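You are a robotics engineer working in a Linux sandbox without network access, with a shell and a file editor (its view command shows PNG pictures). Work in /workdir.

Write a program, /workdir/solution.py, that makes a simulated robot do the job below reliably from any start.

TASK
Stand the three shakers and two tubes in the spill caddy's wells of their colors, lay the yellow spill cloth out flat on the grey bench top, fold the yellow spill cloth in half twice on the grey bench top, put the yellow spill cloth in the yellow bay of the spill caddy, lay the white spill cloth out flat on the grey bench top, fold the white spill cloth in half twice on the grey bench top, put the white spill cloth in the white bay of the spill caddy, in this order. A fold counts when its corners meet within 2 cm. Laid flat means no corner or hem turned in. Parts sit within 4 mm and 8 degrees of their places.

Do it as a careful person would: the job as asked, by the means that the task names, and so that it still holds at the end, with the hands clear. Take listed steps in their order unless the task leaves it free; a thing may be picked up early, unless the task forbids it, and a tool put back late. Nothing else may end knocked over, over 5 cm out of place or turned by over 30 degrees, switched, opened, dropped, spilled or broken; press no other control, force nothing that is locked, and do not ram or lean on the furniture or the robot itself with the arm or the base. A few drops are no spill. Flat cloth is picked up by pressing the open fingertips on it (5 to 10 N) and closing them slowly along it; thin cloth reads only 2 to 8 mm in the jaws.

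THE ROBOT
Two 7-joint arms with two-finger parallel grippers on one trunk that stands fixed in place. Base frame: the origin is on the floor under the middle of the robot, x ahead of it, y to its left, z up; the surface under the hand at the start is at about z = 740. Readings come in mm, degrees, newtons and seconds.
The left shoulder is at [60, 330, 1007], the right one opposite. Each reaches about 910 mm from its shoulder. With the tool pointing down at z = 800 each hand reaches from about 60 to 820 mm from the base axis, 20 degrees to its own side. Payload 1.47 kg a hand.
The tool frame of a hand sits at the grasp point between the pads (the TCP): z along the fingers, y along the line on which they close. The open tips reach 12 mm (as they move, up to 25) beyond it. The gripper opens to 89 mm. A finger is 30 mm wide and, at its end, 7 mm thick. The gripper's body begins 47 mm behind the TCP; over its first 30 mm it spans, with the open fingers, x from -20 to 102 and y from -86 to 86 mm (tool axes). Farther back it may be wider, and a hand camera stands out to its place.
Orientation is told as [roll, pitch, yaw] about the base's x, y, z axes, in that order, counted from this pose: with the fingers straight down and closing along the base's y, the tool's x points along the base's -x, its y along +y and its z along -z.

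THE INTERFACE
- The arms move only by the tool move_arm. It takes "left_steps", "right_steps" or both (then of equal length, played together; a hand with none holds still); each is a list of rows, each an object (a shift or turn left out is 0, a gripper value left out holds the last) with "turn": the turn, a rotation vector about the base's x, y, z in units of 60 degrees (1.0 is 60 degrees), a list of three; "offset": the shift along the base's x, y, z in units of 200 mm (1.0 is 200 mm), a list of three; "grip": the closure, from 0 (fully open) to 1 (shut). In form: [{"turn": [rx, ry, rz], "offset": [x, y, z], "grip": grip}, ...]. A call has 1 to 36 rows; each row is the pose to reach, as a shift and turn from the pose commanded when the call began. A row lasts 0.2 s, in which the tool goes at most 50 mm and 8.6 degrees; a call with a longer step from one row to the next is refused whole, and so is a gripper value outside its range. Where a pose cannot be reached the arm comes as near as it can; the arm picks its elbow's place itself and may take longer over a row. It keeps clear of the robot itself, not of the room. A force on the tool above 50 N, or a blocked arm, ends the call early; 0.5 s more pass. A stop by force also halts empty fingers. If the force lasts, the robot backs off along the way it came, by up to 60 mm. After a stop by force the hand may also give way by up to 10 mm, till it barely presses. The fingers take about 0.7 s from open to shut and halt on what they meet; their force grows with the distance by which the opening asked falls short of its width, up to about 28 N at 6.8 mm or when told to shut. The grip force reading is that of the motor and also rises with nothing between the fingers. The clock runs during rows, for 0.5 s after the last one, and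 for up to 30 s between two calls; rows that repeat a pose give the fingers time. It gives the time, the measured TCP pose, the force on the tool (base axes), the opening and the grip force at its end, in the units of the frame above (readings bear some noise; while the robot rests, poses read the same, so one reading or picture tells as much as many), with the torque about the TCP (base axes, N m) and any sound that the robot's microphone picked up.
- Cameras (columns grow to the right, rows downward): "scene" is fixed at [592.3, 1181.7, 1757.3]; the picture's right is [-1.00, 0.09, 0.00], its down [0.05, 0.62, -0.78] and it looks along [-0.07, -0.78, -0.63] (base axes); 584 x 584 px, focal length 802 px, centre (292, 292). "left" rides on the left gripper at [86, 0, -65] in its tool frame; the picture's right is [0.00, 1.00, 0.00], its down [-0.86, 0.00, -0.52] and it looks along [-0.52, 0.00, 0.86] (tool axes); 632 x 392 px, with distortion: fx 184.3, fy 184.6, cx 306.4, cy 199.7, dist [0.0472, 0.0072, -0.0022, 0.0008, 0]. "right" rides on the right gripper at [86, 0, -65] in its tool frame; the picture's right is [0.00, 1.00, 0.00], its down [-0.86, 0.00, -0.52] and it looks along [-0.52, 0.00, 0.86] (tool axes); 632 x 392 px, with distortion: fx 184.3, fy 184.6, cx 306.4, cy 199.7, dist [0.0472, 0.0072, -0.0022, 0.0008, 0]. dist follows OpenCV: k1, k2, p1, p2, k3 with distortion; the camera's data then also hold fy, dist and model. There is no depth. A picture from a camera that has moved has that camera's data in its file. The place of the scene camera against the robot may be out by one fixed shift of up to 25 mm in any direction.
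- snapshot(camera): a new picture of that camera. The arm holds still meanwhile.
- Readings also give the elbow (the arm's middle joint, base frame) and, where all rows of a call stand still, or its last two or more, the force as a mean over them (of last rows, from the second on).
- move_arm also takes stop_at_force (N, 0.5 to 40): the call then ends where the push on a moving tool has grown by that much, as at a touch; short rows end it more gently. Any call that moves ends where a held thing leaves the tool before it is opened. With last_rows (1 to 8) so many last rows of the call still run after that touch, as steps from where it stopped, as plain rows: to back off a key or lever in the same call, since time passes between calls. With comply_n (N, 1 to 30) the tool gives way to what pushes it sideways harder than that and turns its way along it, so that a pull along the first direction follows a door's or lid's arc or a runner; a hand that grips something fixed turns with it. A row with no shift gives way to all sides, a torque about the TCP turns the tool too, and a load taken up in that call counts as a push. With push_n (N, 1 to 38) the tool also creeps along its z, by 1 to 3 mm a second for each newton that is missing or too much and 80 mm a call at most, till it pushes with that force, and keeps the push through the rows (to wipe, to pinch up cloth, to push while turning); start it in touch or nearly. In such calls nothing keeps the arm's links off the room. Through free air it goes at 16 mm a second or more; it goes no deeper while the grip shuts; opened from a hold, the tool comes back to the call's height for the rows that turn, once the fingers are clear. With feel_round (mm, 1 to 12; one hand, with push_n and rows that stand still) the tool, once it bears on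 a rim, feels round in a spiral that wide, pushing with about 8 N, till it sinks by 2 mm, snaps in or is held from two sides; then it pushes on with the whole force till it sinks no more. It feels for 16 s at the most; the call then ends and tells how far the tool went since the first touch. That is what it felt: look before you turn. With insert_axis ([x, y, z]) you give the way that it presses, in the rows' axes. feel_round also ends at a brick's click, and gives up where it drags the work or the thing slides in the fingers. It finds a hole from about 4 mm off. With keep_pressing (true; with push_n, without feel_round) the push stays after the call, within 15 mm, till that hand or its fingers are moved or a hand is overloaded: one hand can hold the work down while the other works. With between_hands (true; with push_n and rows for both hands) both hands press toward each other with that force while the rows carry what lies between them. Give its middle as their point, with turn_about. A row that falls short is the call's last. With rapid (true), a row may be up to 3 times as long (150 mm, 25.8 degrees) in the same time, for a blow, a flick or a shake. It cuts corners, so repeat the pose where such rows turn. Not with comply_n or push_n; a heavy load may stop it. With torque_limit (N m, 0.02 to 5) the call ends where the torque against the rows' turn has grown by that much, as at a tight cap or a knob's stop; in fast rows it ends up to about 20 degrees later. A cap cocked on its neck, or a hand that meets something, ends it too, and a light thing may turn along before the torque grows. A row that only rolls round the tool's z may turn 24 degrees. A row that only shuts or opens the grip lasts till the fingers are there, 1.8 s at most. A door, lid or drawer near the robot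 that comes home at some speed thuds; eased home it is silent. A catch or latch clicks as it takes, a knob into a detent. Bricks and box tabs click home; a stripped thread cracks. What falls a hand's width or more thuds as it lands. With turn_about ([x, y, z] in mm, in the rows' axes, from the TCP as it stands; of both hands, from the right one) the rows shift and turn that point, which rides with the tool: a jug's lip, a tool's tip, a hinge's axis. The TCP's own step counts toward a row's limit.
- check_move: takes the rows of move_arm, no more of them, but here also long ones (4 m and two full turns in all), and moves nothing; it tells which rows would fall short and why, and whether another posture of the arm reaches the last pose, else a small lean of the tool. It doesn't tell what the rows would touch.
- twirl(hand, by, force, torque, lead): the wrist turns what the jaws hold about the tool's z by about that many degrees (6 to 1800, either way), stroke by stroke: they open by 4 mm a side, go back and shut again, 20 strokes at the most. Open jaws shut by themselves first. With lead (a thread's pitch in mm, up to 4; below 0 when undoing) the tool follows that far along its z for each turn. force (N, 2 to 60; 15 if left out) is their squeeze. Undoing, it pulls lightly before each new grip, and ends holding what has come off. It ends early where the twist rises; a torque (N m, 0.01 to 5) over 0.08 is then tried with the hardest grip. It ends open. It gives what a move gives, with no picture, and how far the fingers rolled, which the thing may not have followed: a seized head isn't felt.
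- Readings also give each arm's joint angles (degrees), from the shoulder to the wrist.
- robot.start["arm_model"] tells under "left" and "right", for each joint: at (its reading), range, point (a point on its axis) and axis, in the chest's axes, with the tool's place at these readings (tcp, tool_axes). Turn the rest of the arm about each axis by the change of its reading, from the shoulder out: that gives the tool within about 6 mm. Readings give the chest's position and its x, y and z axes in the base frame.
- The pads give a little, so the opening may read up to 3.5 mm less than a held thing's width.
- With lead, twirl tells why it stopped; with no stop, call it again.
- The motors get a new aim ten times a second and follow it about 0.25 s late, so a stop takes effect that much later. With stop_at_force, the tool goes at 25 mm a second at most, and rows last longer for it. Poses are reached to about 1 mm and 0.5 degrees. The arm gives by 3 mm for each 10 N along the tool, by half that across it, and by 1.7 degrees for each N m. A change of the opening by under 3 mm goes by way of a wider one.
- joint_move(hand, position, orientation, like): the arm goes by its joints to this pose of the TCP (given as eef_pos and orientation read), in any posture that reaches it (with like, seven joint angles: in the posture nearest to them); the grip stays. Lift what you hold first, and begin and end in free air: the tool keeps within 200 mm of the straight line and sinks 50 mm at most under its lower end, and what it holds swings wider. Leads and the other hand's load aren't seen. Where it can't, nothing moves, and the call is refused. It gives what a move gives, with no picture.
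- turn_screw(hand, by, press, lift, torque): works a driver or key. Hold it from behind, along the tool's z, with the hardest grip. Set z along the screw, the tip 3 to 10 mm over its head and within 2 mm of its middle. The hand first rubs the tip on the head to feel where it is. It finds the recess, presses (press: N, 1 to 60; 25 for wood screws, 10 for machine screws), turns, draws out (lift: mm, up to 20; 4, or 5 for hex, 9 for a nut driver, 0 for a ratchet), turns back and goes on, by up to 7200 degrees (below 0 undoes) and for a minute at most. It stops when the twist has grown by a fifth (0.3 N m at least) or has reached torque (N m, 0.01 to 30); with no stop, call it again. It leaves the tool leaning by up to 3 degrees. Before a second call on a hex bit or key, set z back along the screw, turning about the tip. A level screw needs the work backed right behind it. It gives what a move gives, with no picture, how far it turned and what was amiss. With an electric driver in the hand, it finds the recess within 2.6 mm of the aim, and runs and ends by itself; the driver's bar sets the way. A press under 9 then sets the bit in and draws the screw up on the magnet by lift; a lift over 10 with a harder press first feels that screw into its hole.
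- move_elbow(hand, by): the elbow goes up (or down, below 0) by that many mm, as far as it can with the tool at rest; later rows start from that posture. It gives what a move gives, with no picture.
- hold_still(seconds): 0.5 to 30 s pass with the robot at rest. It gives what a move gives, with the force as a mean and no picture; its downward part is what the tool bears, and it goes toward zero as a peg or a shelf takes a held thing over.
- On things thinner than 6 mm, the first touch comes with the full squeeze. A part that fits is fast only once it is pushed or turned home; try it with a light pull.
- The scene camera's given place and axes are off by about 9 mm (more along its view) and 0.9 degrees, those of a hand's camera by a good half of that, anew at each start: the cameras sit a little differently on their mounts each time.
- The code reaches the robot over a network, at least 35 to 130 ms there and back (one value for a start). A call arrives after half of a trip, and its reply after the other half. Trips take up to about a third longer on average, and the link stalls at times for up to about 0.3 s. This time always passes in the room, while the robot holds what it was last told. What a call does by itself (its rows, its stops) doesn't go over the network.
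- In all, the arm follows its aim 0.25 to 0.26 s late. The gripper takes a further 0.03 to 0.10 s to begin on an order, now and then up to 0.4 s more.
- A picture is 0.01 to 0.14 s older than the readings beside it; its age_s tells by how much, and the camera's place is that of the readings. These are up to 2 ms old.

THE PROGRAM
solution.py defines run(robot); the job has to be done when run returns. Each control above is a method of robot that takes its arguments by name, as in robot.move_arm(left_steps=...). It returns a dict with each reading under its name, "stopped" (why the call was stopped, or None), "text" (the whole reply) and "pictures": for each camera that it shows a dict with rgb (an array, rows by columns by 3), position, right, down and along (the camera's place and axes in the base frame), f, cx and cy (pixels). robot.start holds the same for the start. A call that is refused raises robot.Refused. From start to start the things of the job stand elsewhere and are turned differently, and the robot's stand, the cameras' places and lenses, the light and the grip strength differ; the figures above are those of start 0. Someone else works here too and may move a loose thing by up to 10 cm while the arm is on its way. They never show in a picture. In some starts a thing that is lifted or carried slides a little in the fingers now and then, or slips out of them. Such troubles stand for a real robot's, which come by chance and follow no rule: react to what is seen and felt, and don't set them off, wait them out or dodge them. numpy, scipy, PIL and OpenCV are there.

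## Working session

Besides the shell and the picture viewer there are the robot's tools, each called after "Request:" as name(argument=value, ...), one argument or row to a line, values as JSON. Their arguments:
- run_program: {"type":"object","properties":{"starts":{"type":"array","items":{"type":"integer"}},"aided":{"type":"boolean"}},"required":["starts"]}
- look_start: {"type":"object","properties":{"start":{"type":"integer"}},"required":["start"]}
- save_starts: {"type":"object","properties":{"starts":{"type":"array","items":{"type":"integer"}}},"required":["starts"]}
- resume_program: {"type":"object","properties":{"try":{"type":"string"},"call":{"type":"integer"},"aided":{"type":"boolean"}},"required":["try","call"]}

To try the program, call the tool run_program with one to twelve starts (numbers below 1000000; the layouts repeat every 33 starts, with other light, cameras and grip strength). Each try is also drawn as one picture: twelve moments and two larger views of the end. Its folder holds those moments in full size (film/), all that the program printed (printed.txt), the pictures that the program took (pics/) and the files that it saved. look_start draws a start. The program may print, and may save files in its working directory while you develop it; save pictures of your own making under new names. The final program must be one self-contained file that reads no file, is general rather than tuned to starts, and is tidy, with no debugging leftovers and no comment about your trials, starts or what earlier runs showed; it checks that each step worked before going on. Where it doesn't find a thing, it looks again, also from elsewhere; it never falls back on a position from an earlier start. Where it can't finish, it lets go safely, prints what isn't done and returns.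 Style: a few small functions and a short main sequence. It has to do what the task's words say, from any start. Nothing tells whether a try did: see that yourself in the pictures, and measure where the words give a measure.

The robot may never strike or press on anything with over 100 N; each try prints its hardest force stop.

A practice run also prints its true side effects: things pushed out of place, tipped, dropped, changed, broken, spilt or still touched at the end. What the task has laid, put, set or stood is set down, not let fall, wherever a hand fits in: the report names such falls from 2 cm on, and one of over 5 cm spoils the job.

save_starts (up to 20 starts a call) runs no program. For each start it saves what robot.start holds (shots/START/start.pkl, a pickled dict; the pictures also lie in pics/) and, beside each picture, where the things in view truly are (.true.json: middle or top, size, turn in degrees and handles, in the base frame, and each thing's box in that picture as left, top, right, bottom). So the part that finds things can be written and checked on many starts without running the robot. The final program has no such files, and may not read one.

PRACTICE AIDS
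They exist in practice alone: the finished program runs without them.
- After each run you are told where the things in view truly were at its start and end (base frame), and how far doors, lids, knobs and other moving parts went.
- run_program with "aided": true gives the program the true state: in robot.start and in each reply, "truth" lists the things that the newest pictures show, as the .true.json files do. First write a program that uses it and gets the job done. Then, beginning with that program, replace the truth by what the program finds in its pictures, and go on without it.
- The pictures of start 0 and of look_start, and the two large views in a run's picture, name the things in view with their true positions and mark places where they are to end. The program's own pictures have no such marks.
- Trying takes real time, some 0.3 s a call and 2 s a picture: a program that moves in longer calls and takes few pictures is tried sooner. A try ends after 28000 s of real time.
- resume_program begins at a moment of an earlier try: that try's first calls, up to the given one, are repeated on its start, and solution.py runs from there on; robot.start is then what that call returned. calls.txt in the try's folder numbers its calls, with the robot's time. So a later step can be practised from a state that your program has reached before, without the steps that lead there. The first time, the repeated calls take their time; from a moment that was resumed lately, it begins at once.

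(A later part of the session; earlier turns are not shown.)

View /workdir/dev/view/a.png

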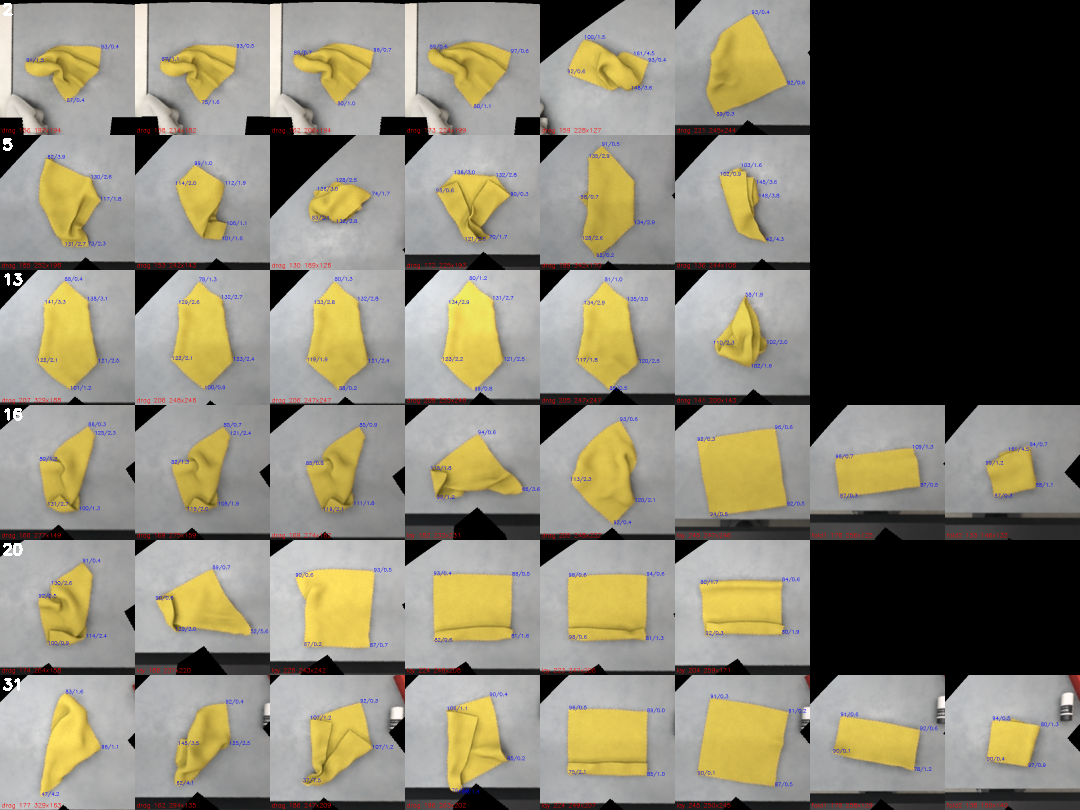

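```bash
cd /workdir; for s in 4 10 26 27 16 31 20 0; do echo == $s; grep -E "^(SEE|drag|taut|zone|FLAT|DONE)" runs/013_start$s/log.txt | cut -c1-170; done; cat dev/dbg.py dev/lg.sh
```

```text
== 4
zone [458.  30.]
SEE 0 yellow None 1 [775.8 269. ] side 150.5 box 193.4 190.6 [(93, 0.6), (61, 4.6), (179, 141.1), (88, 0.9)]
drag left [703.6 269.6 768.   58.6   0.   -0. ] 90.0
SEE 1 yellow drag 1 [446.8  63.1] side 185.8 box 287.7 176.2 [(108, 1.3), (111, 1.6), (79, 1.9), (89, 0.5), (93, 0.3)]
taut 203.70008181277927 1.45
SEE 2 yellow lay 1 [390.   70.9] side 192.2 box 277.8 205.5 [(40, 9.2), (95, 0.5), (86, 0.2)]
taut 198.73099341331988 2.4
SEE 3 yellow lay 1 [431.6  19.1] side 236.5 box 250.5 242.9 [(91, 0.5), (89, 0.6), (88, 0.3), (83, 1.1)]
taut 206.4244179567373 1.5
SEE 4 yellow lay 1 [455.7  38.7] side 224.0 box 249.5 205.8 [(88, 0.5), (90, 0.3), (91, 0.3), (71, 2.7)]
taut 206.00616985963293 4.2
SEE 5 yellow lay 1 [442.4  26.6] side 205.0 box 256.7 173.0 [(86, 0.2), (83, 1.3), (82, 1.0), (75, 2.3)]
taut 205.5215504291722 3.1
SEE 6 yellow lay 1 [406.1  32.4] side 205.5 box 256.6 174.8 [(79, 1.8), (83, 1.3), (85, 0.7), (93, 0.7)]
taut 211.78075104230092 2.65
== 10
zone [398.  20.]
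SEE 0 yellow None 1 [722.2 224.4] side 155.8 box 201.0 197.1 [(93, 0.7), (59, 5.1), (173, 8.0), (90, 0.8)]
drag left [646.5 224.7 768.   58.6   0.   -0. ] -89.99999999999997
SEE 1 yellow drag 1 [394.3   3.3] side 176.9 box 230.0 220.8 [(76, 2.3), (95, 0.4), (86, 0.1)]
taut 172.58363513199717 2.15
SEE 2 yellow lay 1 [377.   28.5] side 240.5 box 248.1 247.0 [(90, 0.5), (92, 0.4), (88, 0.0), (90, 0.1)]
taut 205.7723513483638 3.25
SEE 3 yellow lay 1 [397.2  16. ] side 222.7 box 252.2 205.7 [(93, 0.3), (92, 0.4), (94, 0.4), (93, 0.3)]
taut 197.00412797208588 2.65
SEE 4 yellow lay 1 [355.7  11.9] side 207.3 box 257.6 175.9 [(82, 1.4), (93, 0.7), (93, 0.3), (70, 3.4)]
taut 203.35764102696135 3.45
SEE 5 yellow lay 1 [398.5  23.8] side 223.5 box 253.0 205.8 [(72, 2.7), (91, 0.6), (97, 0.6), (90, 0.1)]
SEE 6 yellow lay 1 [418.6   2.5] side 223.0 box 250.5 205.2 [(82, 1.3), (83, 1.0), (97, 0.5), (89, 0.0)]
taut 212.1169666456632 1.55
== 26
zone [450.  94.]
SEE 0 yellow None 1 [769. 371.] side 148.8 box 191.3 188.7 [(94, 0.5), (63, 4.1), (179, 113.8), (86, 1.3)]
drag left [702.9 369.3 768.  -32.6   0.    0. ] 1.4210854715202004e-14
SEE 1 yellow drag 1 [457.4 108.5] side 172.4 box 285.6 162.0 [(96, 1.3), (88, 0.3), (80, 1.3)]
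taut 204.8015329906083 1.25
SEE 2 yellow lay 1 [409.3  79.1] side 226.1 box 246.4 239.4 [(102, 1.4), (89, 0.6), (96, 0.5), (59, 4.1)]
taut 209.7551453777152 4.1
SEE 3 yellow lay 1 [420.6 104.5] side 245.9 box 250.0 249.2 [(91, 0.2), (95, 0.7), (90, 0.1), (96, 0.5)]
FLAT
SEE 4 yellow fold1 1 [394.6 105.2] side 178.0 box 258.5 125.3 [(89, 0.2), (105, 1.1), (98, 0.6), (86, 0.1)]
SEE 5 yellow fold2 1 [394.3  76.3] side 132.0 box 142.8 131.5 [(88, 1.0), (73, 2.9), (92, 0.4), (88, 0.4)]
DONE
== 27
zone [410.  32.]
SEE 0 yellow None 1 [716.8 229.7] side 159.4 box 209.7 185.0 [(85, 0.5), (97, 0.7), (94, 0.8)]
drag left [640.2 207.2 768.   97.1   0.   -0. ] 89.99999999999999
SEE 1 yellow drag 1 [393.3  28. ] side 172.1 box 305.3 148.5 [(55, 5.0), (122, 2.1), (100, 1.0)]
drag left [293.1  80.6 768.   81.3   0.   -0. ] 90.00000000000003
SEE 2 yellow drag 1 [389.   17.5] side 198.0 box 270.6 209.3 [(94, 0.6), (65, 3.5), (94, 0.6), (97, 0.9)]
taut 198.7789966549982 1.9500000000000002
SEE 3 yellow lay 1 [381.5  21.5] side 245.0 box 249.7 247.7 [(90, 0.8), (93, 0.3), (90, 0.3), (89, 0.3)]
FLAT
SEE 4 yellow fold1 1 [352.9  19.2] side 176.7 box 257.8 126.0 [(90, 0.5), (105, 1.1), (90, 0.8), (85, 0.2)]
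SEE 5 yellow fold2 1 [354.4 -18.9] side 137.3 box 161.1 137.7 [(91, 1.1), (84, 0.9), (97, 0.6), (89, 0.3)]
DONE
== 16
zone [394. -22.]
SEE 0 yellow None 1 [722.4 177.1] side 150.6 box 193.7 191.7 [(94, 0.6), (63, 4.2), (179, 259.8), (87, 0.9)]
drag left [650.  177.1 768.   58.    0.   -0. ] -90.00000000000003
SEE 1 yellow drag 1 [382.5 -45.7] side 166.3 box 277.4 148.5 [(100, 1.3), (125, 2.3), (86, 0.3), (80, 1.2), (131, 2.7)]
SEE 2 yellow drag 1 [394.6 -52.1] side 168.6 box 274.7 159.4 [(108, 1.9), (121, 2.4), (85, 0.7), (82, 1.3), (119, 2.0)]
SEE 3 yellow drag 1 [406.6 -58.5] side 168.6 box 274.2 161.8 [(111, 1.8), (85, 0.9), (85, 0.8), (119, 2.1)]
taut 223.7679664719387 0.9
SEE 4 yellow lay 1 [332.7  -5.3] side 181.6 box 231.6 231.1 [(66, 3.6), (94, 0.6), (115, 1.8), (99, 1.2)]
drag left [ 416.2  -17.   768.  -100.3    0.    -0. ] -90.00000000000003
SEE 5 yellow drag 1 [396.3  -7.4] side 204.9 box 248.0 232.2 [(120, 2.1), (93, 0.6), (113, 2.3), (92, 0.4)]
taut 207.66093519825978 2.15
SEE 6 yellow lay 2 [348.3  -3.9] side 245.0 box 247.3 246.4 [(92, 0.5), (96, 0.6), (92, 0.3), (94, 0.5)]
FLAT
SEE 7 yellow fold1 1 [322.3  -7.8] side 177.5 box 255.7 124.9 [(87, 0.5), (109, 1.3), (96, 0.7), (87, 0.3)]
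SEE 8 yellow fold2 1 [328.9 -57.2] side 133.0 box 145.8 132.0 [(88, 1.1), (84, 0.7), (161, 4.5), (99, 1.2), (87, 0.3)]
DONE
== 31
zone [398.  36.]
SEE 0 yellow None 1 [724.6 230.2] side 151.9 box 195.0 193.4 [(94, 0.6), (60, 4.6), (176, 9.8), (89, 0.9)]
drag left [651.7 230.  768.  -31.6   0.   -0. ] 7.105427357601002e-15
SEE 1 yellow drag 1 [412.9  18.9] side 176.9 box 328.7 163.1 [(96, 1.1), (83, 1.6), (47, 4.2)]
drag left [403.  -53.1 768.   75.7   0.   -0. ] 2.842170943040401e-14
SEE 2 yellow drag 1 [373.6  17.6] side 162.5 box 293.7 135.0 [(125, 2.5), (92, 0.4), (145, 3.5), (62, 4.1)]
drag left [466.7 -33.9 768.  -37.7   0.   -0. ] 7.105427357601002e-14
SEE 3 yellow drag 1 [386.2  -8.9] side 185.8 box 246.6 208.9 [(107, 1.2), (92, 0.3), (107, 1.2), (37, 7.5)]
drag left [478.4 -64.3 768.  -28.4   0.   -0. ] -4.263256414560601e-14
SEE 4 yellow drag 1 [343.1  44. ] side 196.4 box 263.0 202.2 [(106, 1.4), (85, 0.2), (90, 0.4), (106, 1.1), (76, 2.9)]
taut 196.15713507970224 1.25
SEE 5 yellow lay 1 [392.4  40.1] side 224.1 box 248.9 206.6 [(85, 1.0), (89, 0.0), (96, 0.5), (75, 2.1)]
taut 216.5484114369592 1.9
SEE 6 yellow lay 1 [386.1  10.8] side 244.5 box 249.7 244.9 [(87, 0.5), (91, 0.2), (91, 0.3), (90, 0.1)]
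FLAT
SEE 7 yellow fold1 1 [355.   13.4] side 178.9 box 258.2 128.7 [(78, 1.2), (92, 0.6), (91, 0.6), (90, 0.1)]
SEE 8 yellow fold2 1 [346.8 -22.5] side 137.5 box 149.6 140.3 [(97, 0.9), (80, 1.3), (94, 0.5), (90, 0.4)]
DONE
== 20
zone [402. -78.]
SEE 0 yellow None 1 [720.4 121. ] side 153.2 box 197.8 193.4 [(93, 0.6), (51, 6.7), (178, 61.6), (89, 0.8)]
drag left [646.3 121.4 768.   58.6   0.   -0. ] -90.00000000000006
SEE 1 yellow drag 1 [ 389.9 -112.3] side 174.0 box 263.9 158.3 [(114, 2.4), (91, 0.4), (130, 2.6), (92, 0.5), (100, 0.9)]
taut 218.2027313311699 1.75
SEE 2 yellow lay 1 [343.5 -50. ] side 186.5 box 237.1 220.4 [(52, 5.6), (89, 0.7), (90, 0.6), (120, 2.0)]
taut 160.2516382975955 3.25
SEE 3 yellow lay 1 [370.4 -86. ] side 226.2 box 243.5 241.6 [(87, 0.7), (93, 0.5), (90, 0.6), (87, 0.2)]
taut 194.79254368328918 1.25
SEE 4 yellow lay 1 [393.8 -76.2] side 223.6 box 245.6 208.4 [(81, 1.6), (86, 0.5), (93, 0.4), (82, 0.6)]
taut 203.91784688850035 2.25
SEE 5 yellow lay 1 [400.7 -84.7] side 222.6 box 246.9 205.9 [(81, 1.3), (94, 0.6), (98, 0.6), (98, 0.6)]
taut 206.37922729762116 2.45
SEE 6 yellow lay 1 [383.4 -70.8] side 204.0 box 259.5 171.2 [(80, 1.9), (84, 0.6), (80, 1.7), (92, 0.3)]
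taut 221.51550040019893 3.3
== 0
zone [390.  20.]
SEE 0 yellow None 1 [721.1 323.1] side 153.6 box 197.5 195.2 [(95, 0.6), (50, 6.8), (178, 80.4), (91, 0.8)]
drag left [647.4 323.4 768.   56.8   0.   -0. ] 90.00000000000001
SEE 1 yellow drag 1 [384.7  51.2] side 156.2 box 253.6 157.4 [(99, 0.7), (113, 1.6), (102, 1.2), (101, 1.4)]
taut 163.23383077434664 8.2
SEE 2 yellow lay 1 [335.2   1.3] side 165.4 box 313.5 140.7 [(95, 1.4), (46, 4.8), (80, 1.4)]
taut 182.36964730389755 2.4
SEE 3 yellow lay 1 [310.  -26.1] side 154.7 box 295.9 150.9 [(49, 4.4), (47, 5.9), (152, 4.0), (86, 0.9)]
drag left [262.  -70.  768.  -69.8   0.   -0. ] -89.99999999999997
SEE 4 yellow drag 1 [344.7  41.2] side 157.5 box 228.1 175.3 [(145, 3.5), (46, 4.7), (84, 1.1), (86, 0.4)]
taut 196.73218993625898 2.4
SEE 5 yellow lay 1 [366.3  33.8] side 228.4 box 247.9 221.1 [(118, 1.8), (88, 0.2), (92, 0.3), (84, 0.2)]
taut 205.60623948792227 5.85
SEE 6 yellow lay 1 [382.4  22.7] side 222.2 box 251.1 204.4 [(74, 2.4), (93, 0.5), (93, 0.5), (81, 0.7)]
taut 209.84478032115578 3.1
"""wraps the robot for logging; redirects prints to log.txt"""
import sys,os,time,json,traceback,numpy as np
class Spy:
    def __init__(s,robot):
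        s.r=robot; s.Refused=robot.Refused; s.start=robot.start; s.n=0; s.t=0; s.t0=time.time(); s.truth={}; s.quiet=False
        s.keep(robot.start)
        s.out=sys.stdout; sys.stdout=open('log.txt','w',buffering=1)
    def keep(s,r):
        for t in r.get('truth',[]): s.truth[t['name']]=t
    def __getattr__(s,name):
        def call(**kw):
            r=getattr(s.r,name)(**kw); s.n+=1; s.keep(r); s.t=r.get('t',s.t)
            if name=='snapshot': print(f'   #{s.n} snap',(sorted(__import__('glob').glob('pics/*.png')) or [kw['camera']])[-1]); return r
            hs=[h for h in ('left','right') if h+'_steps' in kw or kw.get('hand')==h]
            o={k:v for k,v in kw.items() if not k.endswith('_steps')}
            if 't' in r:
                print(f"   #{s.n} t={r['t']} rt={time.time()-s.t0:.0f}",name if name!='move_arm' else '',o or '',*[f"{h[0].upper()}{len(kw.get(h+'_steps',[]))} {r[h+'_eef_pos']} {r[h+'_orientation']} F{r[h+'_contact_force']} w{r[h+'_opening']} g{r[h+'_grip_force']} J{[round(j) for j in r[h+'_joint angles']]} E{[round(j) for j in r[h+'_elbow']]}" for h in hs])
            for l in r['text'].split('\n'):
                if not l.startswith(('t:','left_','right_','chest','left joints','right joints')): print('   TEXT',l[:260])
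            return r
        return call
def start_no(): return int(os.getcwd().split('start')[-1])
#!/bin/sh
# lg.sh run from to : compact log
sed -n "${2:-1},${3:-9999}p" /workdir/runs/$1/log.txt | sed -E 's/ J\[[^]]*\]//g; s/ E\[[^]]*\]//g; s/ rt=[0-9]+//; s/array//g; s/^ +//; s/, /,/g' | cut -c1-${4:-200}
```

```bash
cd /workdir; for s in 13 2 16 4 26 0; do echo == $s; awk '/^zone/{f=1} f' runs/013_start$s/log.txt | grep -E "^(SEE|drag|taut)|push_n" | sed -E 's/ J\[[^]]*\]//g; s/ E\[[^]]*\]//g; s/ rt=([0-9]+)/ rt\1/; s/^ +//; s/, /,/g; s/\{.push_n.: 7\}//; s/ g[0-9.]+//g' | cut -c1-190; done
```

```text
== 13
SEE 0 yellow None 1 [715.  322.3] side 148.6 box 191.8 187.7 [(93,0.5),(60,4.7),(178,49.6),(87,0.9)]
#127 t=249.0 rt408   L4 [645.6,322.0,769.7] [0.2,0.1,-123.7] F[-0.5,-0.3,7.5] w3.4
drag left [643.7 322.8 768.   56.8   0.   -0. ] 90.0
SEE 1 yellow drag 1 [405.6  59.4] side 206.8 box 328.6 188.1 [(121,2.5),(138,3.1),(88,0.4),(141,3.3),(122,2.1),(101,1.2)]
#139 t=281.7 rt474   L4 [546.8,66.8,768.3] [-0.2,0.2,91.7] F[0.5,-0.5,8.6] w0.2
SEE 2 yellow drag 1 [422.2  58.9] side 205.5 box 247.6 246.0 [(123,2.4),(132,2.7),(78,1.3),(129,2.6),(122,2.1),(100,0.9)]
#149 t=310.4 rt527   L4 [297.6,52.6,768.7] [-0.1,0.3,92.3] F[-0.2,0.1,7.6] w0.0
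SEE 3 yellow drag 1 [408.7  58.5] side 205.5 box 247.2 246.7 [(88,0.2),(121,2.4),(132,2.8),(80,1.3),(133,2.8),(119,1.9)]
#159 t=339.1 rt579   L4 [279.7,54.3,768.8] [-0.1,0.0,92.8] F[1.0,0.1,6.5] w6.7
drag left [280.3  54.8 768.  -87.    0.   -0. ] -90.00000000000003
SEE 4 yellow drag 1 [394.4  58. ] side 207.5 box 252.8 246.1 [(121,2.5),(131,2.7),(80,1.2),(134,2.9),(123,2.2),(99,0.8)]
#170 t=367.9 rt626   L4 [266.7,54.2,768.6] [0.0,0.2,94.4] F[0.0,0.4,6.5] w0.2
SEE 5 yellow drag 1 [377.6  58. ] side 205.1 box 247.1 246.5 [(85,0.5),(120,2.5),(135,3.0),(81,1.0),(134,2.9),(117,1.8)]
#180 t=395.6 rt673   L4 [249.9,51.8,768.5] [-0.2,0.0,92.5] F[0.3,0.7,6.6] w5.7
drag left [249.5  53.1 768.  -87.7   0.   -0. ] -90.00000000000004
SEE 6 yellow drag 1 [382.9  67.8] side 140.5 box 200.0 142.8 [(102,1.6),(102,2.0),(58,1.9),(110,2.3)]
#191 t=420.5 rt721   L4 [322.4,51.7,778.1] [0.0,0.2,108.7] F[0.5,0.9,7.8] w9.9
drag left [322.6  52.8 768.  -71.4   0.   -0. ] -90.00000000000006
== 2
SEE 0 yellow None 1 [714.2 326.9] side 149.1 box 192.1 188.9 [(94,0.5),(49,6.9),(177,52.7),(87,1.0)]
#89 t=173.1 rt288   L4 [643.5,327.3,769.0] [0.1,0.2,-123.1] F[-1.8,-0.8,6.6] w0.0
SEE 1 yellow drag 1 [711.8 330.3] side 155.8 box 197.1 193.8 [(93,0.4),(81,1.5),(87,0.4)]
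#110 t=206.8 rt346   L4 [641.0,328.3,768.7] [0.4,0.1,-97.1] F[0.1,0.2,6.2] w0.0
SEE 2 yellow drag 1 [711.  331.4] side 158.4 box 213.5 182.3 [(93,0.5),(87,1.1),(75,1.6)]
#131 t=239.9 rt407   L4 [751.8,251.2,772.5] [10.6,10.8,-141.8] F[-1.0,-0.9,6.3] w0.0
SEE 3 yellow drag 1 [710.8 328.9] side 162.5 box 206.2 194.2 [(96,0.7),(88,0.7),(80,1.0)]
#152 t=276.4 rt470   L4 [743.3,247.6,771.6] [-0.1,-0.2,31.7] F[0.5,1.9,6.4] w0.2
SEE 4 yellow drag 1 [711.7 329.8] side 172.7 box 223.9 199.5 [(97,0.6),(89,0.6),(80,1.1)]
#173 t=313.8 rt538   L4 [741.7,242.1,771.5] [-0.1,-0.1,27.8] F[-0.9,1.3,7.1] w3.1
drag left [ 740.   241.4  768.  -152.2    0.    -0. ] -90.00000000000003
SEE 5 yellow drag 2 [693.6 200. ] side 159.1 box 227.7 127.1 [(146,3.6),(93,0.4),(161,4.5),(100,1.5),(92,0.6)]
#186 t=347.1 rt597   L4 [691.0,292.9,768.0] [0.6,0.4,-157.0] F[0.2,0.3,7.1] w5.9
drag left [689.6 291.7 768.   23.1   0.   -0. ] -90.0
SEE 6 yellow drag 1 [382.9  83.6] side 220.6 box 245.0 243.8 [(92,0.6),(93,0.4),(89,0.3)]
#197 t=383.2 rt680   L4 [266.3,156.3,768.1] [0.2,-0.3,-64.0] F[-1.8,-1.1,5.9] w5.8 R4 [348.8,-26.1,768.6] [-0.5,-0.2,113.9] F[-1.3,0.6,5.8] w6.9
taut 202.23265390811434 2.55
== 16
SEE 0 yellow None 1 [722.4 177.1] side 150.6 box 193.7 191.7 [(94,0.6),(63,4.2),(179,259.8),(87,0.9)]
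#98 t=174.3 rt294   L4 [652.6,176.6,770.2] [0.5,0.1,-122.2] F[1.2,-0.3,8.2] w5.8
drag left [650.  177.1 768.   58.    0.   -0. ] -90.00000000000003
SEE 1 yellow drag 1 [382.5 -45.7] side 166.3 box 277.4 148.5 [(100,1.3),(125,2.3),(86,0.3),(80,1.2),(131,2.7)]
#110 t=208.2 rt359   L4 [492.1,-105.9,771.1] [-0.1,0.3,79.4] F[-0.8,-0.2,5.5] w0.1
SEE 2 yellow drag 1 [394.6 -52.1] side 168.6 box 274.7 159.4 [(108,1.9),(121,2.4),(85,0.7),(82,1.3),(119,2.0)]
#120 t=231.2 rt396   L4 [504.9,-112.2,770.9] [-0.4,0.5,76.7] F[-0.9,0.8,6.7] w0.0
SEE 3 yellow drag 1 [406.6 -58.5] side 168.6 box 274.2 161.8 [(111,1.8),(85,0.9),(85,0.8),(119,2.1)]
#129 t=254.3 rt456   L4 [324.5,-88.6,774.3] [0.6,0.0,-174.5] F[1.2,0.2,7.4] w13.9 R4 [524.4,-116.9,769.0] [0.0,0.1,-153.1] F[-0.4,2.4,6.7] w6.0
taut 223.7679664719387 0.9
SEE 4 yellow lay 1 [332.7  -5.3] side 181.6 box 231.6 231.1 [(66,3.6),(94,0.6),(115,1.8),(99,1.2)]
#144 t=300.7 rt590   L4 [417.9,-18.2,768.0] [-0.2,-0.1,79.6] F[-0.4,0.4,7.5] w5.8
drag left [ 416.2  -17.   768.  -100.3    0.    -0. ] -90.00000000000003
SEE 5 yellow drag 1 [396.3  -7.4] side 204.9 box 248.0 232.2 [(120,2.1),(93,0.6),(113,2.3),(92,0.4)]
#155 t=331.4 rt663   L4 [379.9,80.3,769.8] [0.1,0.2,154.2] F[-0.6,-2.0,6.6] w8.0 R4 [531.2,-38.2,768.3] [0.0,-0.3,116.4] F[-1.5,-0.9,7.3] w7.1
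taut 207.66093519825978 2.15
SEE 6 yellow lay 2 [348.3  -3.9] side 245.0 box 247.3 246.4 [(92,0.5),(96,0.6),(92,0.3),(94,0.5)]
#170 t=370.0 rt752   L4 [333.2,91.0,768.8] [0.2,-0.5,-81.1] F[-0.5,-0.8,7.0] w7.0 R4 [362.4,-95.4,768.7] [-0.2,-0.2,98.7] F[-1.2,0.1,6.1] w5.2
SEE 7 yellow fold1 1 [322.3  -7.8] side 177.5 box 255.7 124.9 [(87,0.5),(109,1.3),(96,0.7),(87,0.3)]
#185 t=407.2 rt827   R4 [323.9,-6.9,773.6] [-0.3,0.4,-172.4] F[0.0,0.1,9.2] w12.8
SEE 8 yellow fold2 1 [328.9 -57.2] side 133.0 box 145.8 132.0 [(88,1.1),(84,0.7),(161,4.5),(99,1.2),(87,0.3)]
== 4
SEE 0 yellow None 1 [775.8 269. ] side 150.5 box 193.4 190.6 [(93,0.6),(61,4.6),(179,141.1),(88,0.9)]
#164 t=307.3 rt483   L4 [705.1,268.9,768.9] [0.1,0.0,-121.4] F[-1.1,0.3,6.3] w6.0
drag left [703.6 269.6 768.   58.6   0.   -0. ] 90.0
SEE 1 yellow drag 1 [446.8  63.1] side 185.8 box 287.7 176.2 [(108,1.3),(111,1.6),(79,1.9),(89,0.5),(93,0.3)]
#175 t=335.0 rt548   L4 [389.0,112.7,774.6] [0.1,0.3,177.3] F[0.8,-0.5,6.1] w8.9 R4 [571.5,89.9,768.3] [-0.4,0.0,162.2] F[-0.9,-0.5,6.9] w4.8
taut 203.70008181277927 1.45
SEE 2 yellow lay 1 [390.   70.9] side 192.2 box 277.8 205.5 [(40,9.2),(95,0.5),(86,0.2)]
#189 t=374.7 rt653   L4 [380.0,205.9,768.7] [0.3,-0.4,-65.2] F[1.0,-1.4,7.8] w7.2 R4 [476.5,34.3,768.7] [-0.2,-0.3,120.1] F[-0.6,-0.4,9.1] w5.3
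taut 198.73099341331988 2.4
SEE 3 yellow lay 1 [431.6  19.1] side 236.5 box 250.5 242.9 [(91,0.5),(89,0.6),(88,0.3),(83,1.1)]
#200 t=408.7 rt737   L4 [516.0,119.2,769.0] [0.2,-0.4,-90.1] F[0.3,-1.9,7.1] w4.9 R4 [517.4,-85.6,768.4] [0.1,-0.2,87.3] F[-0.1,1.7,6.5] w7.3
taut 206.4244179567373 1.5
SEE 4 yellow lay 1 [455.7  38.7] side 224.0 box 249.5 205.8 [(88,0.5),(90,0.3),(91,0.3),(71,2.7)]
#211 t=437.9 rt805   L4 [525.4,143.1,769.1] [0.1,-0.5,-85.9] F[-0.6,-1.8,7.2] w8.7 R4 [532.1,-58.5,769.1] [0.1,0.0,94.2] F[-0.9,0.6,7.8] w5.5
taut 206.00616985963293 4.2
SEE 5 yellow lay 1 [442.4  26.6] side 205.0 box 256.7 173.0 [(86,0.2),(83,1.3),(82,1.0),(75,2.3)]
#222 t=467.8 rt871   L4 [387.2,125.8,771.8] [0.2,0.0,-91.3] F[-0.1,-2.0,9.2] w10.2 R4 [389.8,-76.4,768.8] [-0.3,-0.3,85.0] F[-1.5,1.1,7.4] w7.4
taut 205.5215504291722 3.1
SEE 6 yellow lay 1 [406.1  32.4] side 205.5 box 256.6 174.8 [(79,1.8),(83,1.3),(85,0.7),(93,0.7)]
#233 t=498.3 rt942   L4 [448.3,145.1,770.1] [0.2,-0.1,-80.5] F[0.1,-2.1,7.6] w10.7 R4 [469.5,-64.0,769.9] [-0.5,0.1,93.5] F[-1.4,-1.1,8.6] w6.9
taut 211.78075104230092 2.65
== 26
SEE 0 yellow None 1 [769. 371.] side 148.8 box 191.3 188.7 [(94,0.5),(63,4.1),(179,113.8),(86,1.3)]
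#111 t=207.3 rt333   L4 [705.4,370.4,768.6] [-0.4,0.4,147.2] F[0.4,0.6,7.1] w6.2
drag left [702.9 369.3 768.  -32.6   0.    0. ] 1.4210854715202004e-14
SEE 1 yellow drag 1 [457.4 108.5] side 172.4 box 285.6 162.0 [(96,1.3),(88,0.3),(80,1.3)]
#122 t=233.9 rt396   L4 [327.1,102.7,769.3] [-0.4,0.6,139.7] F[0.2,1.4,6.1] w6.0 R4 [516.9,58.3,768.8] [-0.2,0.1,152.2] F[-0.7,0.6,6.1] w6.0
taut 204.8015329906083 1.25
SEE 2 yellow lay 1 [409.3  79.1] side 226.1 box 246.4 239.4 [(102,1.4),(89,0.6),(96,0.5),(59,4.1)]
#134 t=264.2 rt471   L4 [504.4,155.6,768.6] [0.2,-0.2,-97.2] F[-1.0,0.6,9.0] w4.9 R4 [461.8,-41.7,768.4] [0.0,0.2,-104.3] F[1.4,0.2,6.9] w5.3
taut 209.7551453777152 4.1
SEE 3 yellow lay 1 [420.6 104.5] side 245.9 box 250.0 249.2 [(91,0.2),(95,0.7),(90,0.1),(96,0.5)]
#146 t=297.9 rt563   L4 [415.9,199.8,768.4] [0.6,-0.1,-86.4] F[0.6,0.4,6.2] w6.0 R4 [425.3,10.1,768.7] [-0.4,-0.5,93.5] F[-1.0,0.5,7.7] w4.5
SEE 4 yellow fold1 1 [394.6 105.2] side 178.0 box 258.5 125.3 [(89,0.2),(105,1.1),(98,0.6),(86,0.1)]
#161 t=336.1 rt641   R4 [396.8,103.5,773.8] [0.0,0.6,-176.2] F[1.1,-0.5,5.7] w8.5
SEE 5 yellow fold2 1 [394.3  76.3] side 132.0 box 142.8 131.5 [(88,1.0),(73,2.9),(92,0.4),(88,0.4)]
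== 0
SEE 0 yellow None 1 [721.1 323.1] side 153.6 box 197.5 195.2 [(95,0.6),(50,6.8),(178,80.4),(91,0.8)]
#101 t=188.8 rt307   L4 [649.8,323.0,769.9] [0.5,0.1,-123.4] F[1.1,-0.3,7.4] w7.2
drag left [647.4 323.4 768.   56.8   0.   -0. ] 90.00000000000001
SEE 1 yellow drag 1 [384.7  51.2] side 156.2 box 253.6 157.4 [(99,0.7),(113,1.6),(102,1.2),(101,1.4)]
#112 t=220.1 rt393   L4 [275.7,29.0,771.0] [0.0,0.3,138.9] F[0.8,1.2,7.1] w8.5 R4 [435.2,9.8,780.7] [-0.3,0.0,166.8] F[-1.1,1.9,8.3] w7.9
taut 163.23383077434664 8.2
SEE 2 yellow lay 1 [335.2   1.3] side 165.4 box 313.5 140.7 [(95,1.4),(46,4.8),(80,1.4)]
#123 t=254.2 rt499   L4 [299.3,118.7,769.3] [0.5,-0.1,-120.0] F[0.1,-0.7,6.9] w8.5 R4 [314.5,-57.5,776.1] [-0.2,-0.5,96.8] F[1.5,3.1,7.2] w11.2
taut 182.36964730389755 2.4
SEE 3 yellow lay 1 [310.  -26.1] side 154.7 box 295.9 150.9 [(49,4.4),(47,5.9),(152,4.0),(86,0.9)]
#135 t=287.6 rt581   L4 [262.0,-70.5,775.3] [-0.5,0.3,110.4] F[0.6,-0.3,6.2] w16.6
drag left [262.  -70.  768.  -69.8   0.   -0. ] -89.99999999999997
SEE 4 yellow drag 1 [344.7  41.2] side 157.5 box 228.1 175.3 [(145,3.5),(46,4.7),(84,1.1),(86,0.4)]
#146 t=316.4 rt651   L4 [410.4,82.0,768.3] [0.3,0.2,143.8] F[-0.9,0.3,6.5] w16.4 R4 [261.6,41.7,769.4] [0.1,0.4,-141.7] F[-0.2,-0.7,6.4] w3.4
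taut 196.73218993625898 2.4
SEE 5 yellow lay 1 [366.3  33.8] side 228.4 box 247.9 221.1 [(118,1.8),(88,0.2),(92,0.3),(84,0.2)]
#163 t=355.8 rt746   L4 [418.0,146.2,769.1] [0.2,-0.2,-71.6] F[0.9,-1.6,7.3] w10.8 R4 [466.7,-49.2,768.6] [-0.4,-0.2,102.6] F[0.2,1.3,6.5] w4.9
taut 205.60623948792227 5.85
SEE 6 yellow lay 1 [382.4  22.7] side 222.2 box 251.1 204.4 [(74,2.4),(93,0.5),(93,0.5),(81,0.7)]
#174 t=390.1 rt833   L4 [457.5,122.9,769.2] [0.1,-0.3,-89.0] F[-0.9,0.4,6.2] w6.6 R4 [450.8,-79.2,768.6] [-0.2,-0.1,86.3] F[-0.6,0.2,8.2] w6.5
taut 209.84478032115578 3.1
```

```bash
cd /workdir; for s in 26 27 16 31; do ls runs/013_start$s/pics/*right.png | tail -6 | tr '\n' ' '; echo; done; cat dev/mont.py; cat dev/off.py
python3 - <<'E'
import cv2,glob,numpy as np
rows=[]
for s in (26,27,16,31):
    fs=sorted(glob.glob(f'/workdir/runs/013_start{s}/pics/*right.png'))[-6:]
    ims=[cv2.resize(cv2.imread(fs[i])[0:260,130:490],None,fx=1,fy=1) for i in (1,2,4,5)]
    rows.append(np.hstack(ims))
cv2.imwrite('/workdir/dev/view/b.png',np.vstack(rows))
E
```

```text
runs/013_start26/pics/186_right.png runs/013_start26/pics/188_right.png runs/013_start26/pics/192_right.png runs/013_start26/pics/202_right.png runs/013_start26/pics/204_right.png runs/013_start26/pics/207_right.png 
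runs/013_start27/pics/313_right.png runs/013_start27/pics/315_right.png runs/013_start27/pics/318_right.png runs/013_start27/pics/328_right.png runs/013_start27/pics/330_right.png runs/013_start27/pics/334_right.png 
runs/013_start16/pics/214_right.png runs/013_start16/pics/216_right.png runs/013_start16/pics/219_right.png runs/013_start16/pics/229_right.png runs/013_start16/pics/231_right.png runs/013_start16/pics/235_right.png 
runs/013_start31/pics/481_right.png runs/013_start31/pics/483_right.png runs/013_start31/pics/486_right.png runs/013_start31/pics/496_right.png runs/013_start31/pics/498_right.png runs/013_start31/pics/501_right.png 
import sys, numpy as np, cv2
def mont(ims, cols, scale=1.0):
    ims=[cv2.resize(i,None,fx=scale,fy=scale,interpolation=cv2.INTER_AREA if scale<1 else cv2.INTER_CUBIC) if scale!=1 else i for i in ims]
    h=max(i.shape[0] for i in ims); w=max(i.shape[1] for i in ims)
    rows=(len(ims)+cols-1)//cols
    out=np.zeros((rows*h,cols*w,3),np.uint8)
    for k,i in enumerate(ims):
        if i.ndim==2: i=cv2.cvtColor(i,cv2.COLOR_GRAY2BGR)
        out[k//cols*h:k//cols*h+i.shape[0],k%cols*w:k%cols*w+i.shape[1]]=i
    return out
if __name__=='__main__':
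    out,cols,scale=sys.argv[1],int(sys.argv[2]),float(sys.argv[3])
    ims=[]
    for f in sys.argv[4:]:
        i=cv2.imread(f); cv2.putText(i,f[-28:],(4,16),0,0.5,(0,0,255),1); ims.append(i)
    cv2.imwrite(out,mont(ims,cols,scale))
import sys,glob,json,cv2,pickle,os; sys.path.insert(0,'/workdir/dev')
from sol import *
from mont import mont
class Cams:
    def __init__(s): s.mount={h:np.zeros(6) for h in HANDS}; s.balance={h:np.ones(3) for h in HANDS}
def load(path,cams=None,opening=88.6):
    p=json.load(open(path[:-4]+'.json')); p={k:(np.array(v) if isinstance(v,list) else v) for k,v in p.items()}
    p['rgb']=cv2.imread(path)[...,::-1].copy(); h=path[:-4].split('_')[-1]; cams=cams or Cams()
    A=np.stack([p['right'],p['down'],p['along']],1)@np.array([[0,-.8558,-.5172],[1,0,0],[0,-.5172,.8558]]).T
    lean=unit(A[:2,2])*math.degrees(math.acos(np.clip(-A[2,2],-1,1))); t=-heading(tool_axes(pose((0,0),0,0,lean)).T@A[:,0])
    v=View(p,cams.mount[h],cams.balance[h],np.array([*(p['position']-A@CAMERA_IN_TOOL),t,*lean]),opening); v.hand=h; v.path=path; return v
def views(run,cams=None,hand='[lr]'):
    cams=cams or Cams()
    return [load(f,cams) for f in sorted(glob.glob(f'/workdir/runs/{run}/pics/*_{hand}*t.png'))]
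def truth(s):
    T={}
    for c in ('scene','left','right'):
        for t in json.load(open(f'/workdir/shots/{s%33}/pics/000_{c}.true.json'))['things']: T[t['name']]=t
    return T
def show(ims,cols,scale=1,name='a'): cv2.imwrite(f'/workdir/dev/view/{name}.png',mont([np.ascontiguousarray(i[...,::-1]) if i.ndim==3 else i for i in ims],cols,scale))
```

View /workdir/dev/view/b.png

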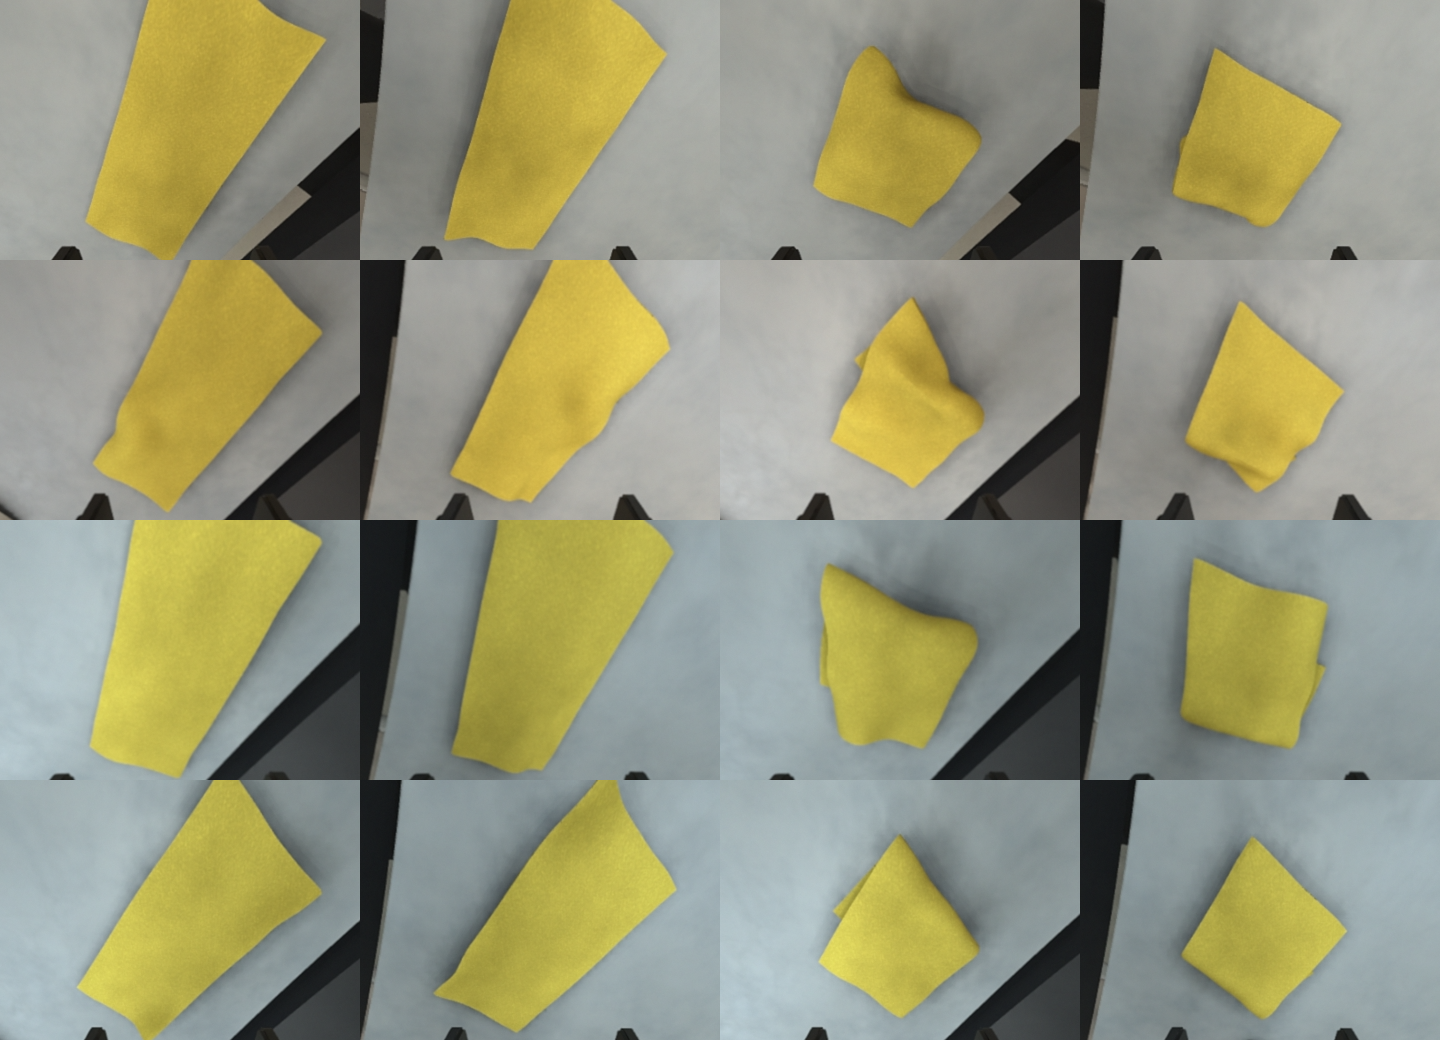

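```bash
cd /workdir; python3 - <<'E'
import cv2,glob,numpy as np
rows=[]
for k in (-2,-1):
    r=[]
    for s in (26,27,16,31):
        f=sorted(glob.glob(f'/workdir/runs/013_start{s}/o_*.png'))[k]
        im=cv2.imread(f)
        im=im[48:288,48:288] if k==-2 else im[88:248,88:248]
        r.append(cv2.resize(im,(340,340),interpolation=cv2.INTER_CUBIC))
    rows.append(np.hstack(r))
cv2.imwrite('/workdir/dev/view/b.png',np.vstack(rows))
E
python3 -c "import mujoco" ; awk '/^FLAT/{f=1} f' runs/013_start26/log.txt | sed -E 's/ J\[[^]]*\]//g; s/ E\[[^]]*\]//g; s/^ +//; s/, /,/g' | cut -c1-200; ls runs/013_start26 runs/013_start26/film; tail -30 runs/013_start26/printed.txt | cut -c1-300
```

```text
FLAT
#143 t=288.1 rt=533   L21 [413.9,203.8,879.9] [-0.1,0.1,-86.6] F[0.1,0.1,0.4] w50.3 g0.1 R21 [423.8,11.9,876.3] [0.1,0.0,93.6] F[-0.9,0.9,0.5] w50.2 g0.0
#144 t=289.7 rt=536   L5 [413.5,200.6,790.5] [-0.1,0.1,-86.6] F[-0.3,-0.7,0.6] w50.3 g0.0 R5 [424.2,8.9,788.4] [0.1,0.0,93.6] F[0.8,-0.9,-0.2] w50.2 g0.0
#145 t=291.1 rt=538   L4 [413.9,200.1,768.3] [-0.1,0.1,-86.6] F[-0.2,-0.6,0.6] w50.3 g0.4 R4 [424.8,9.5,768.1] [0.1,0.0,93.6] F[0.4,0.7,1.1] w50.2 g0.2
#146 t=297.9 rt=563  {'push_n': 7} L4 [415.9,199.8,768.4] [0.6,-0.1,-86.4] F[0.6,0.4,6.2] w6.0 g9.8 R4 [425.3,10.1,768.7] [-0.4,-0.5,93.5] F[-1.0,0.5,7.7] w4.5 g28.1
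#147 t=302.9 rt=585   L22 [327.9,195.5,773.5] [0.1,0.1,-86.4] F[1.1,0.1,4.5] w4.9 g27.8 R22 [339.8,4.1,773.3] [-0.2,0.3,93.5] F[1.4,0.8,4.7] w4.7 g28.0
#148 t=305.1 rt=594   L1 [327.5,195.1,774.1] [0.4,0.1,-86.5] F[0.7,0.5,-1.0] w49.4 g0.0 R1 [339.9,4.4,774.9] [-0.4,0.4,93.5] F[0.0,0.1,-0.4] w49.5 g0.1
#149 t=307.1 rt=599   L7 [326.8,197.6,916.0] [-0.6,0.0,-86.4] F[-0.7,0.1,-0.2] w49.4 g0.0 R7 [336.9,3.7,918.7] [0.0,0.1,93.5] F[0.7,-0.6,0.1] w49.5 g0.1
#150 t=310.3 rt=602   L13 [337.0,400.1,1028.3] [-0.3,0.3,180.0] F[-0.3,-0.3,-0.4] w49.4 g0.1
#151 t=315.1 rt=607   R21 [377.8,51.7,1033.3] [0.2,14.3,-129.8] F[0.4,0.4,-0.1] w88.6 g0.0
#152 snap pics/186_right.png
SEE 4 yellow fold1 1 [394.6 105.2] side 178.0 box 258.5 125.3 [(89,0.2),(105,1.1),(98,0.6),(86,0.1)]
#153 t=319.3 rt=614   R17 [384.5,122.6,876.5] [0.0,0.2,119.8] F[-0.3,0.7,0.4] w88.6 g0.1
#154 snap pics/188_right.png
#155 t=324.6 rt=621   R23 [403.1,91.1,878.8] [0.5,0.0,-74.5] F[0.5,0.5,-0.7] w88.6 g0.0
#156 t=326.0 rt=623   R4 [404.5,88.3,878.9] [0.2,0.2,-60.1] F[0.0,0.3,0.0] w88.6 g0.1
#157 snap pics/192_right.png
#158 t=330.7 rt=629   R20 [397.3,104.3,878.8] [0.3,-0.1,-176.3] F[-0.2,-0.2,-1.6] w50.4 g0.0
#159 t=332.3 rt=631   R5 [395.8,102.2,793.9] [0.2,0.0,-176.3] F[0.3,-0.6,0.3] w50.4 g0.1
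#160 t=333.7 rt=634   R4 [395.9,103.3,772.2] [0.0,0.1,-176.3] F[-0.5,0.8,4.3] w50.4 g0.3
#161 t=336.1 rt=641  {'push_n': 7} R4 [396.8,103.5,773.8] [0.0,0.6,-176.2] F[1.1,-0.5,5.7] w8.5 g26.4
#162 t=341.1 rt=658   R22 [399.3,21.4,779.3] [-0.5,-0.3,-176.2] F[-0.2,2.3,9.7] w8.5 g25.9
#163 t=343.6 rt=666   R1 [399.5,21.0,782.8] [-1.0,-0.2,-176.3] F[-0.4,0.2,1.3] w50.1 g0.1
#164 t=345.6 rt=670   R7 [400.3,17.8,916.6] [-0.1,-0.5,-176.3] F[-0.3,0.6,-0.6] w50.1 g0.1
#165 t=348.0 rt=673   R9 [350.6,50.6,1033.7] [0.2,13.6,-127.5] F[0.2,-0.2,0.6] w88.8 g0.0
#166 snap pics/202_right.png
SEE 5 yellow fold2 1 [394.3  76.3] side 132.0 box 142.8 131.5 [(88,1.0),(73,2.9),(92,0.4),(88,0.4)]
#167 t=352.6 rt=680   R18 [383.8,93.7,876.2] [0.2,-0.1,119.8] F[-0.4,-0.6,-0.3] w88.8 g0.1
#168 snap pics/204_right.png
#169 t=357.9 rt=686   R23 [401.2,62.2,878.6] [-0.1,-0.3,-74.4] F[0.1,0.6,0.2] w88.8 g0.1
#170 t=359.3 rt=687   R4 [403.9,58.7,878.9] [0.2,-0.1,-60.1] F[-0.2,-0.4,0.6] w88.8 g0.0
#171 snap pics/207_right.png
DONE
runs/013_start26:
calls.txt
film
film.png
log.txt
o_00_yellow.png
o_01_yellow.png
o_02_yellow.png
o_03_yellow.png
o_04_yellow.png
o_05_yellow.png
pics
printed.txt
solution.py

runs/013_start26/film:
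00_0s.png
01_18s.png
02_45s.png
03_64s.png
04_85s.png
05_109s.png
06_134s.png
07_173s.png
08_205s.png
09_244s.png
10_305s.png
11_359s.png
```

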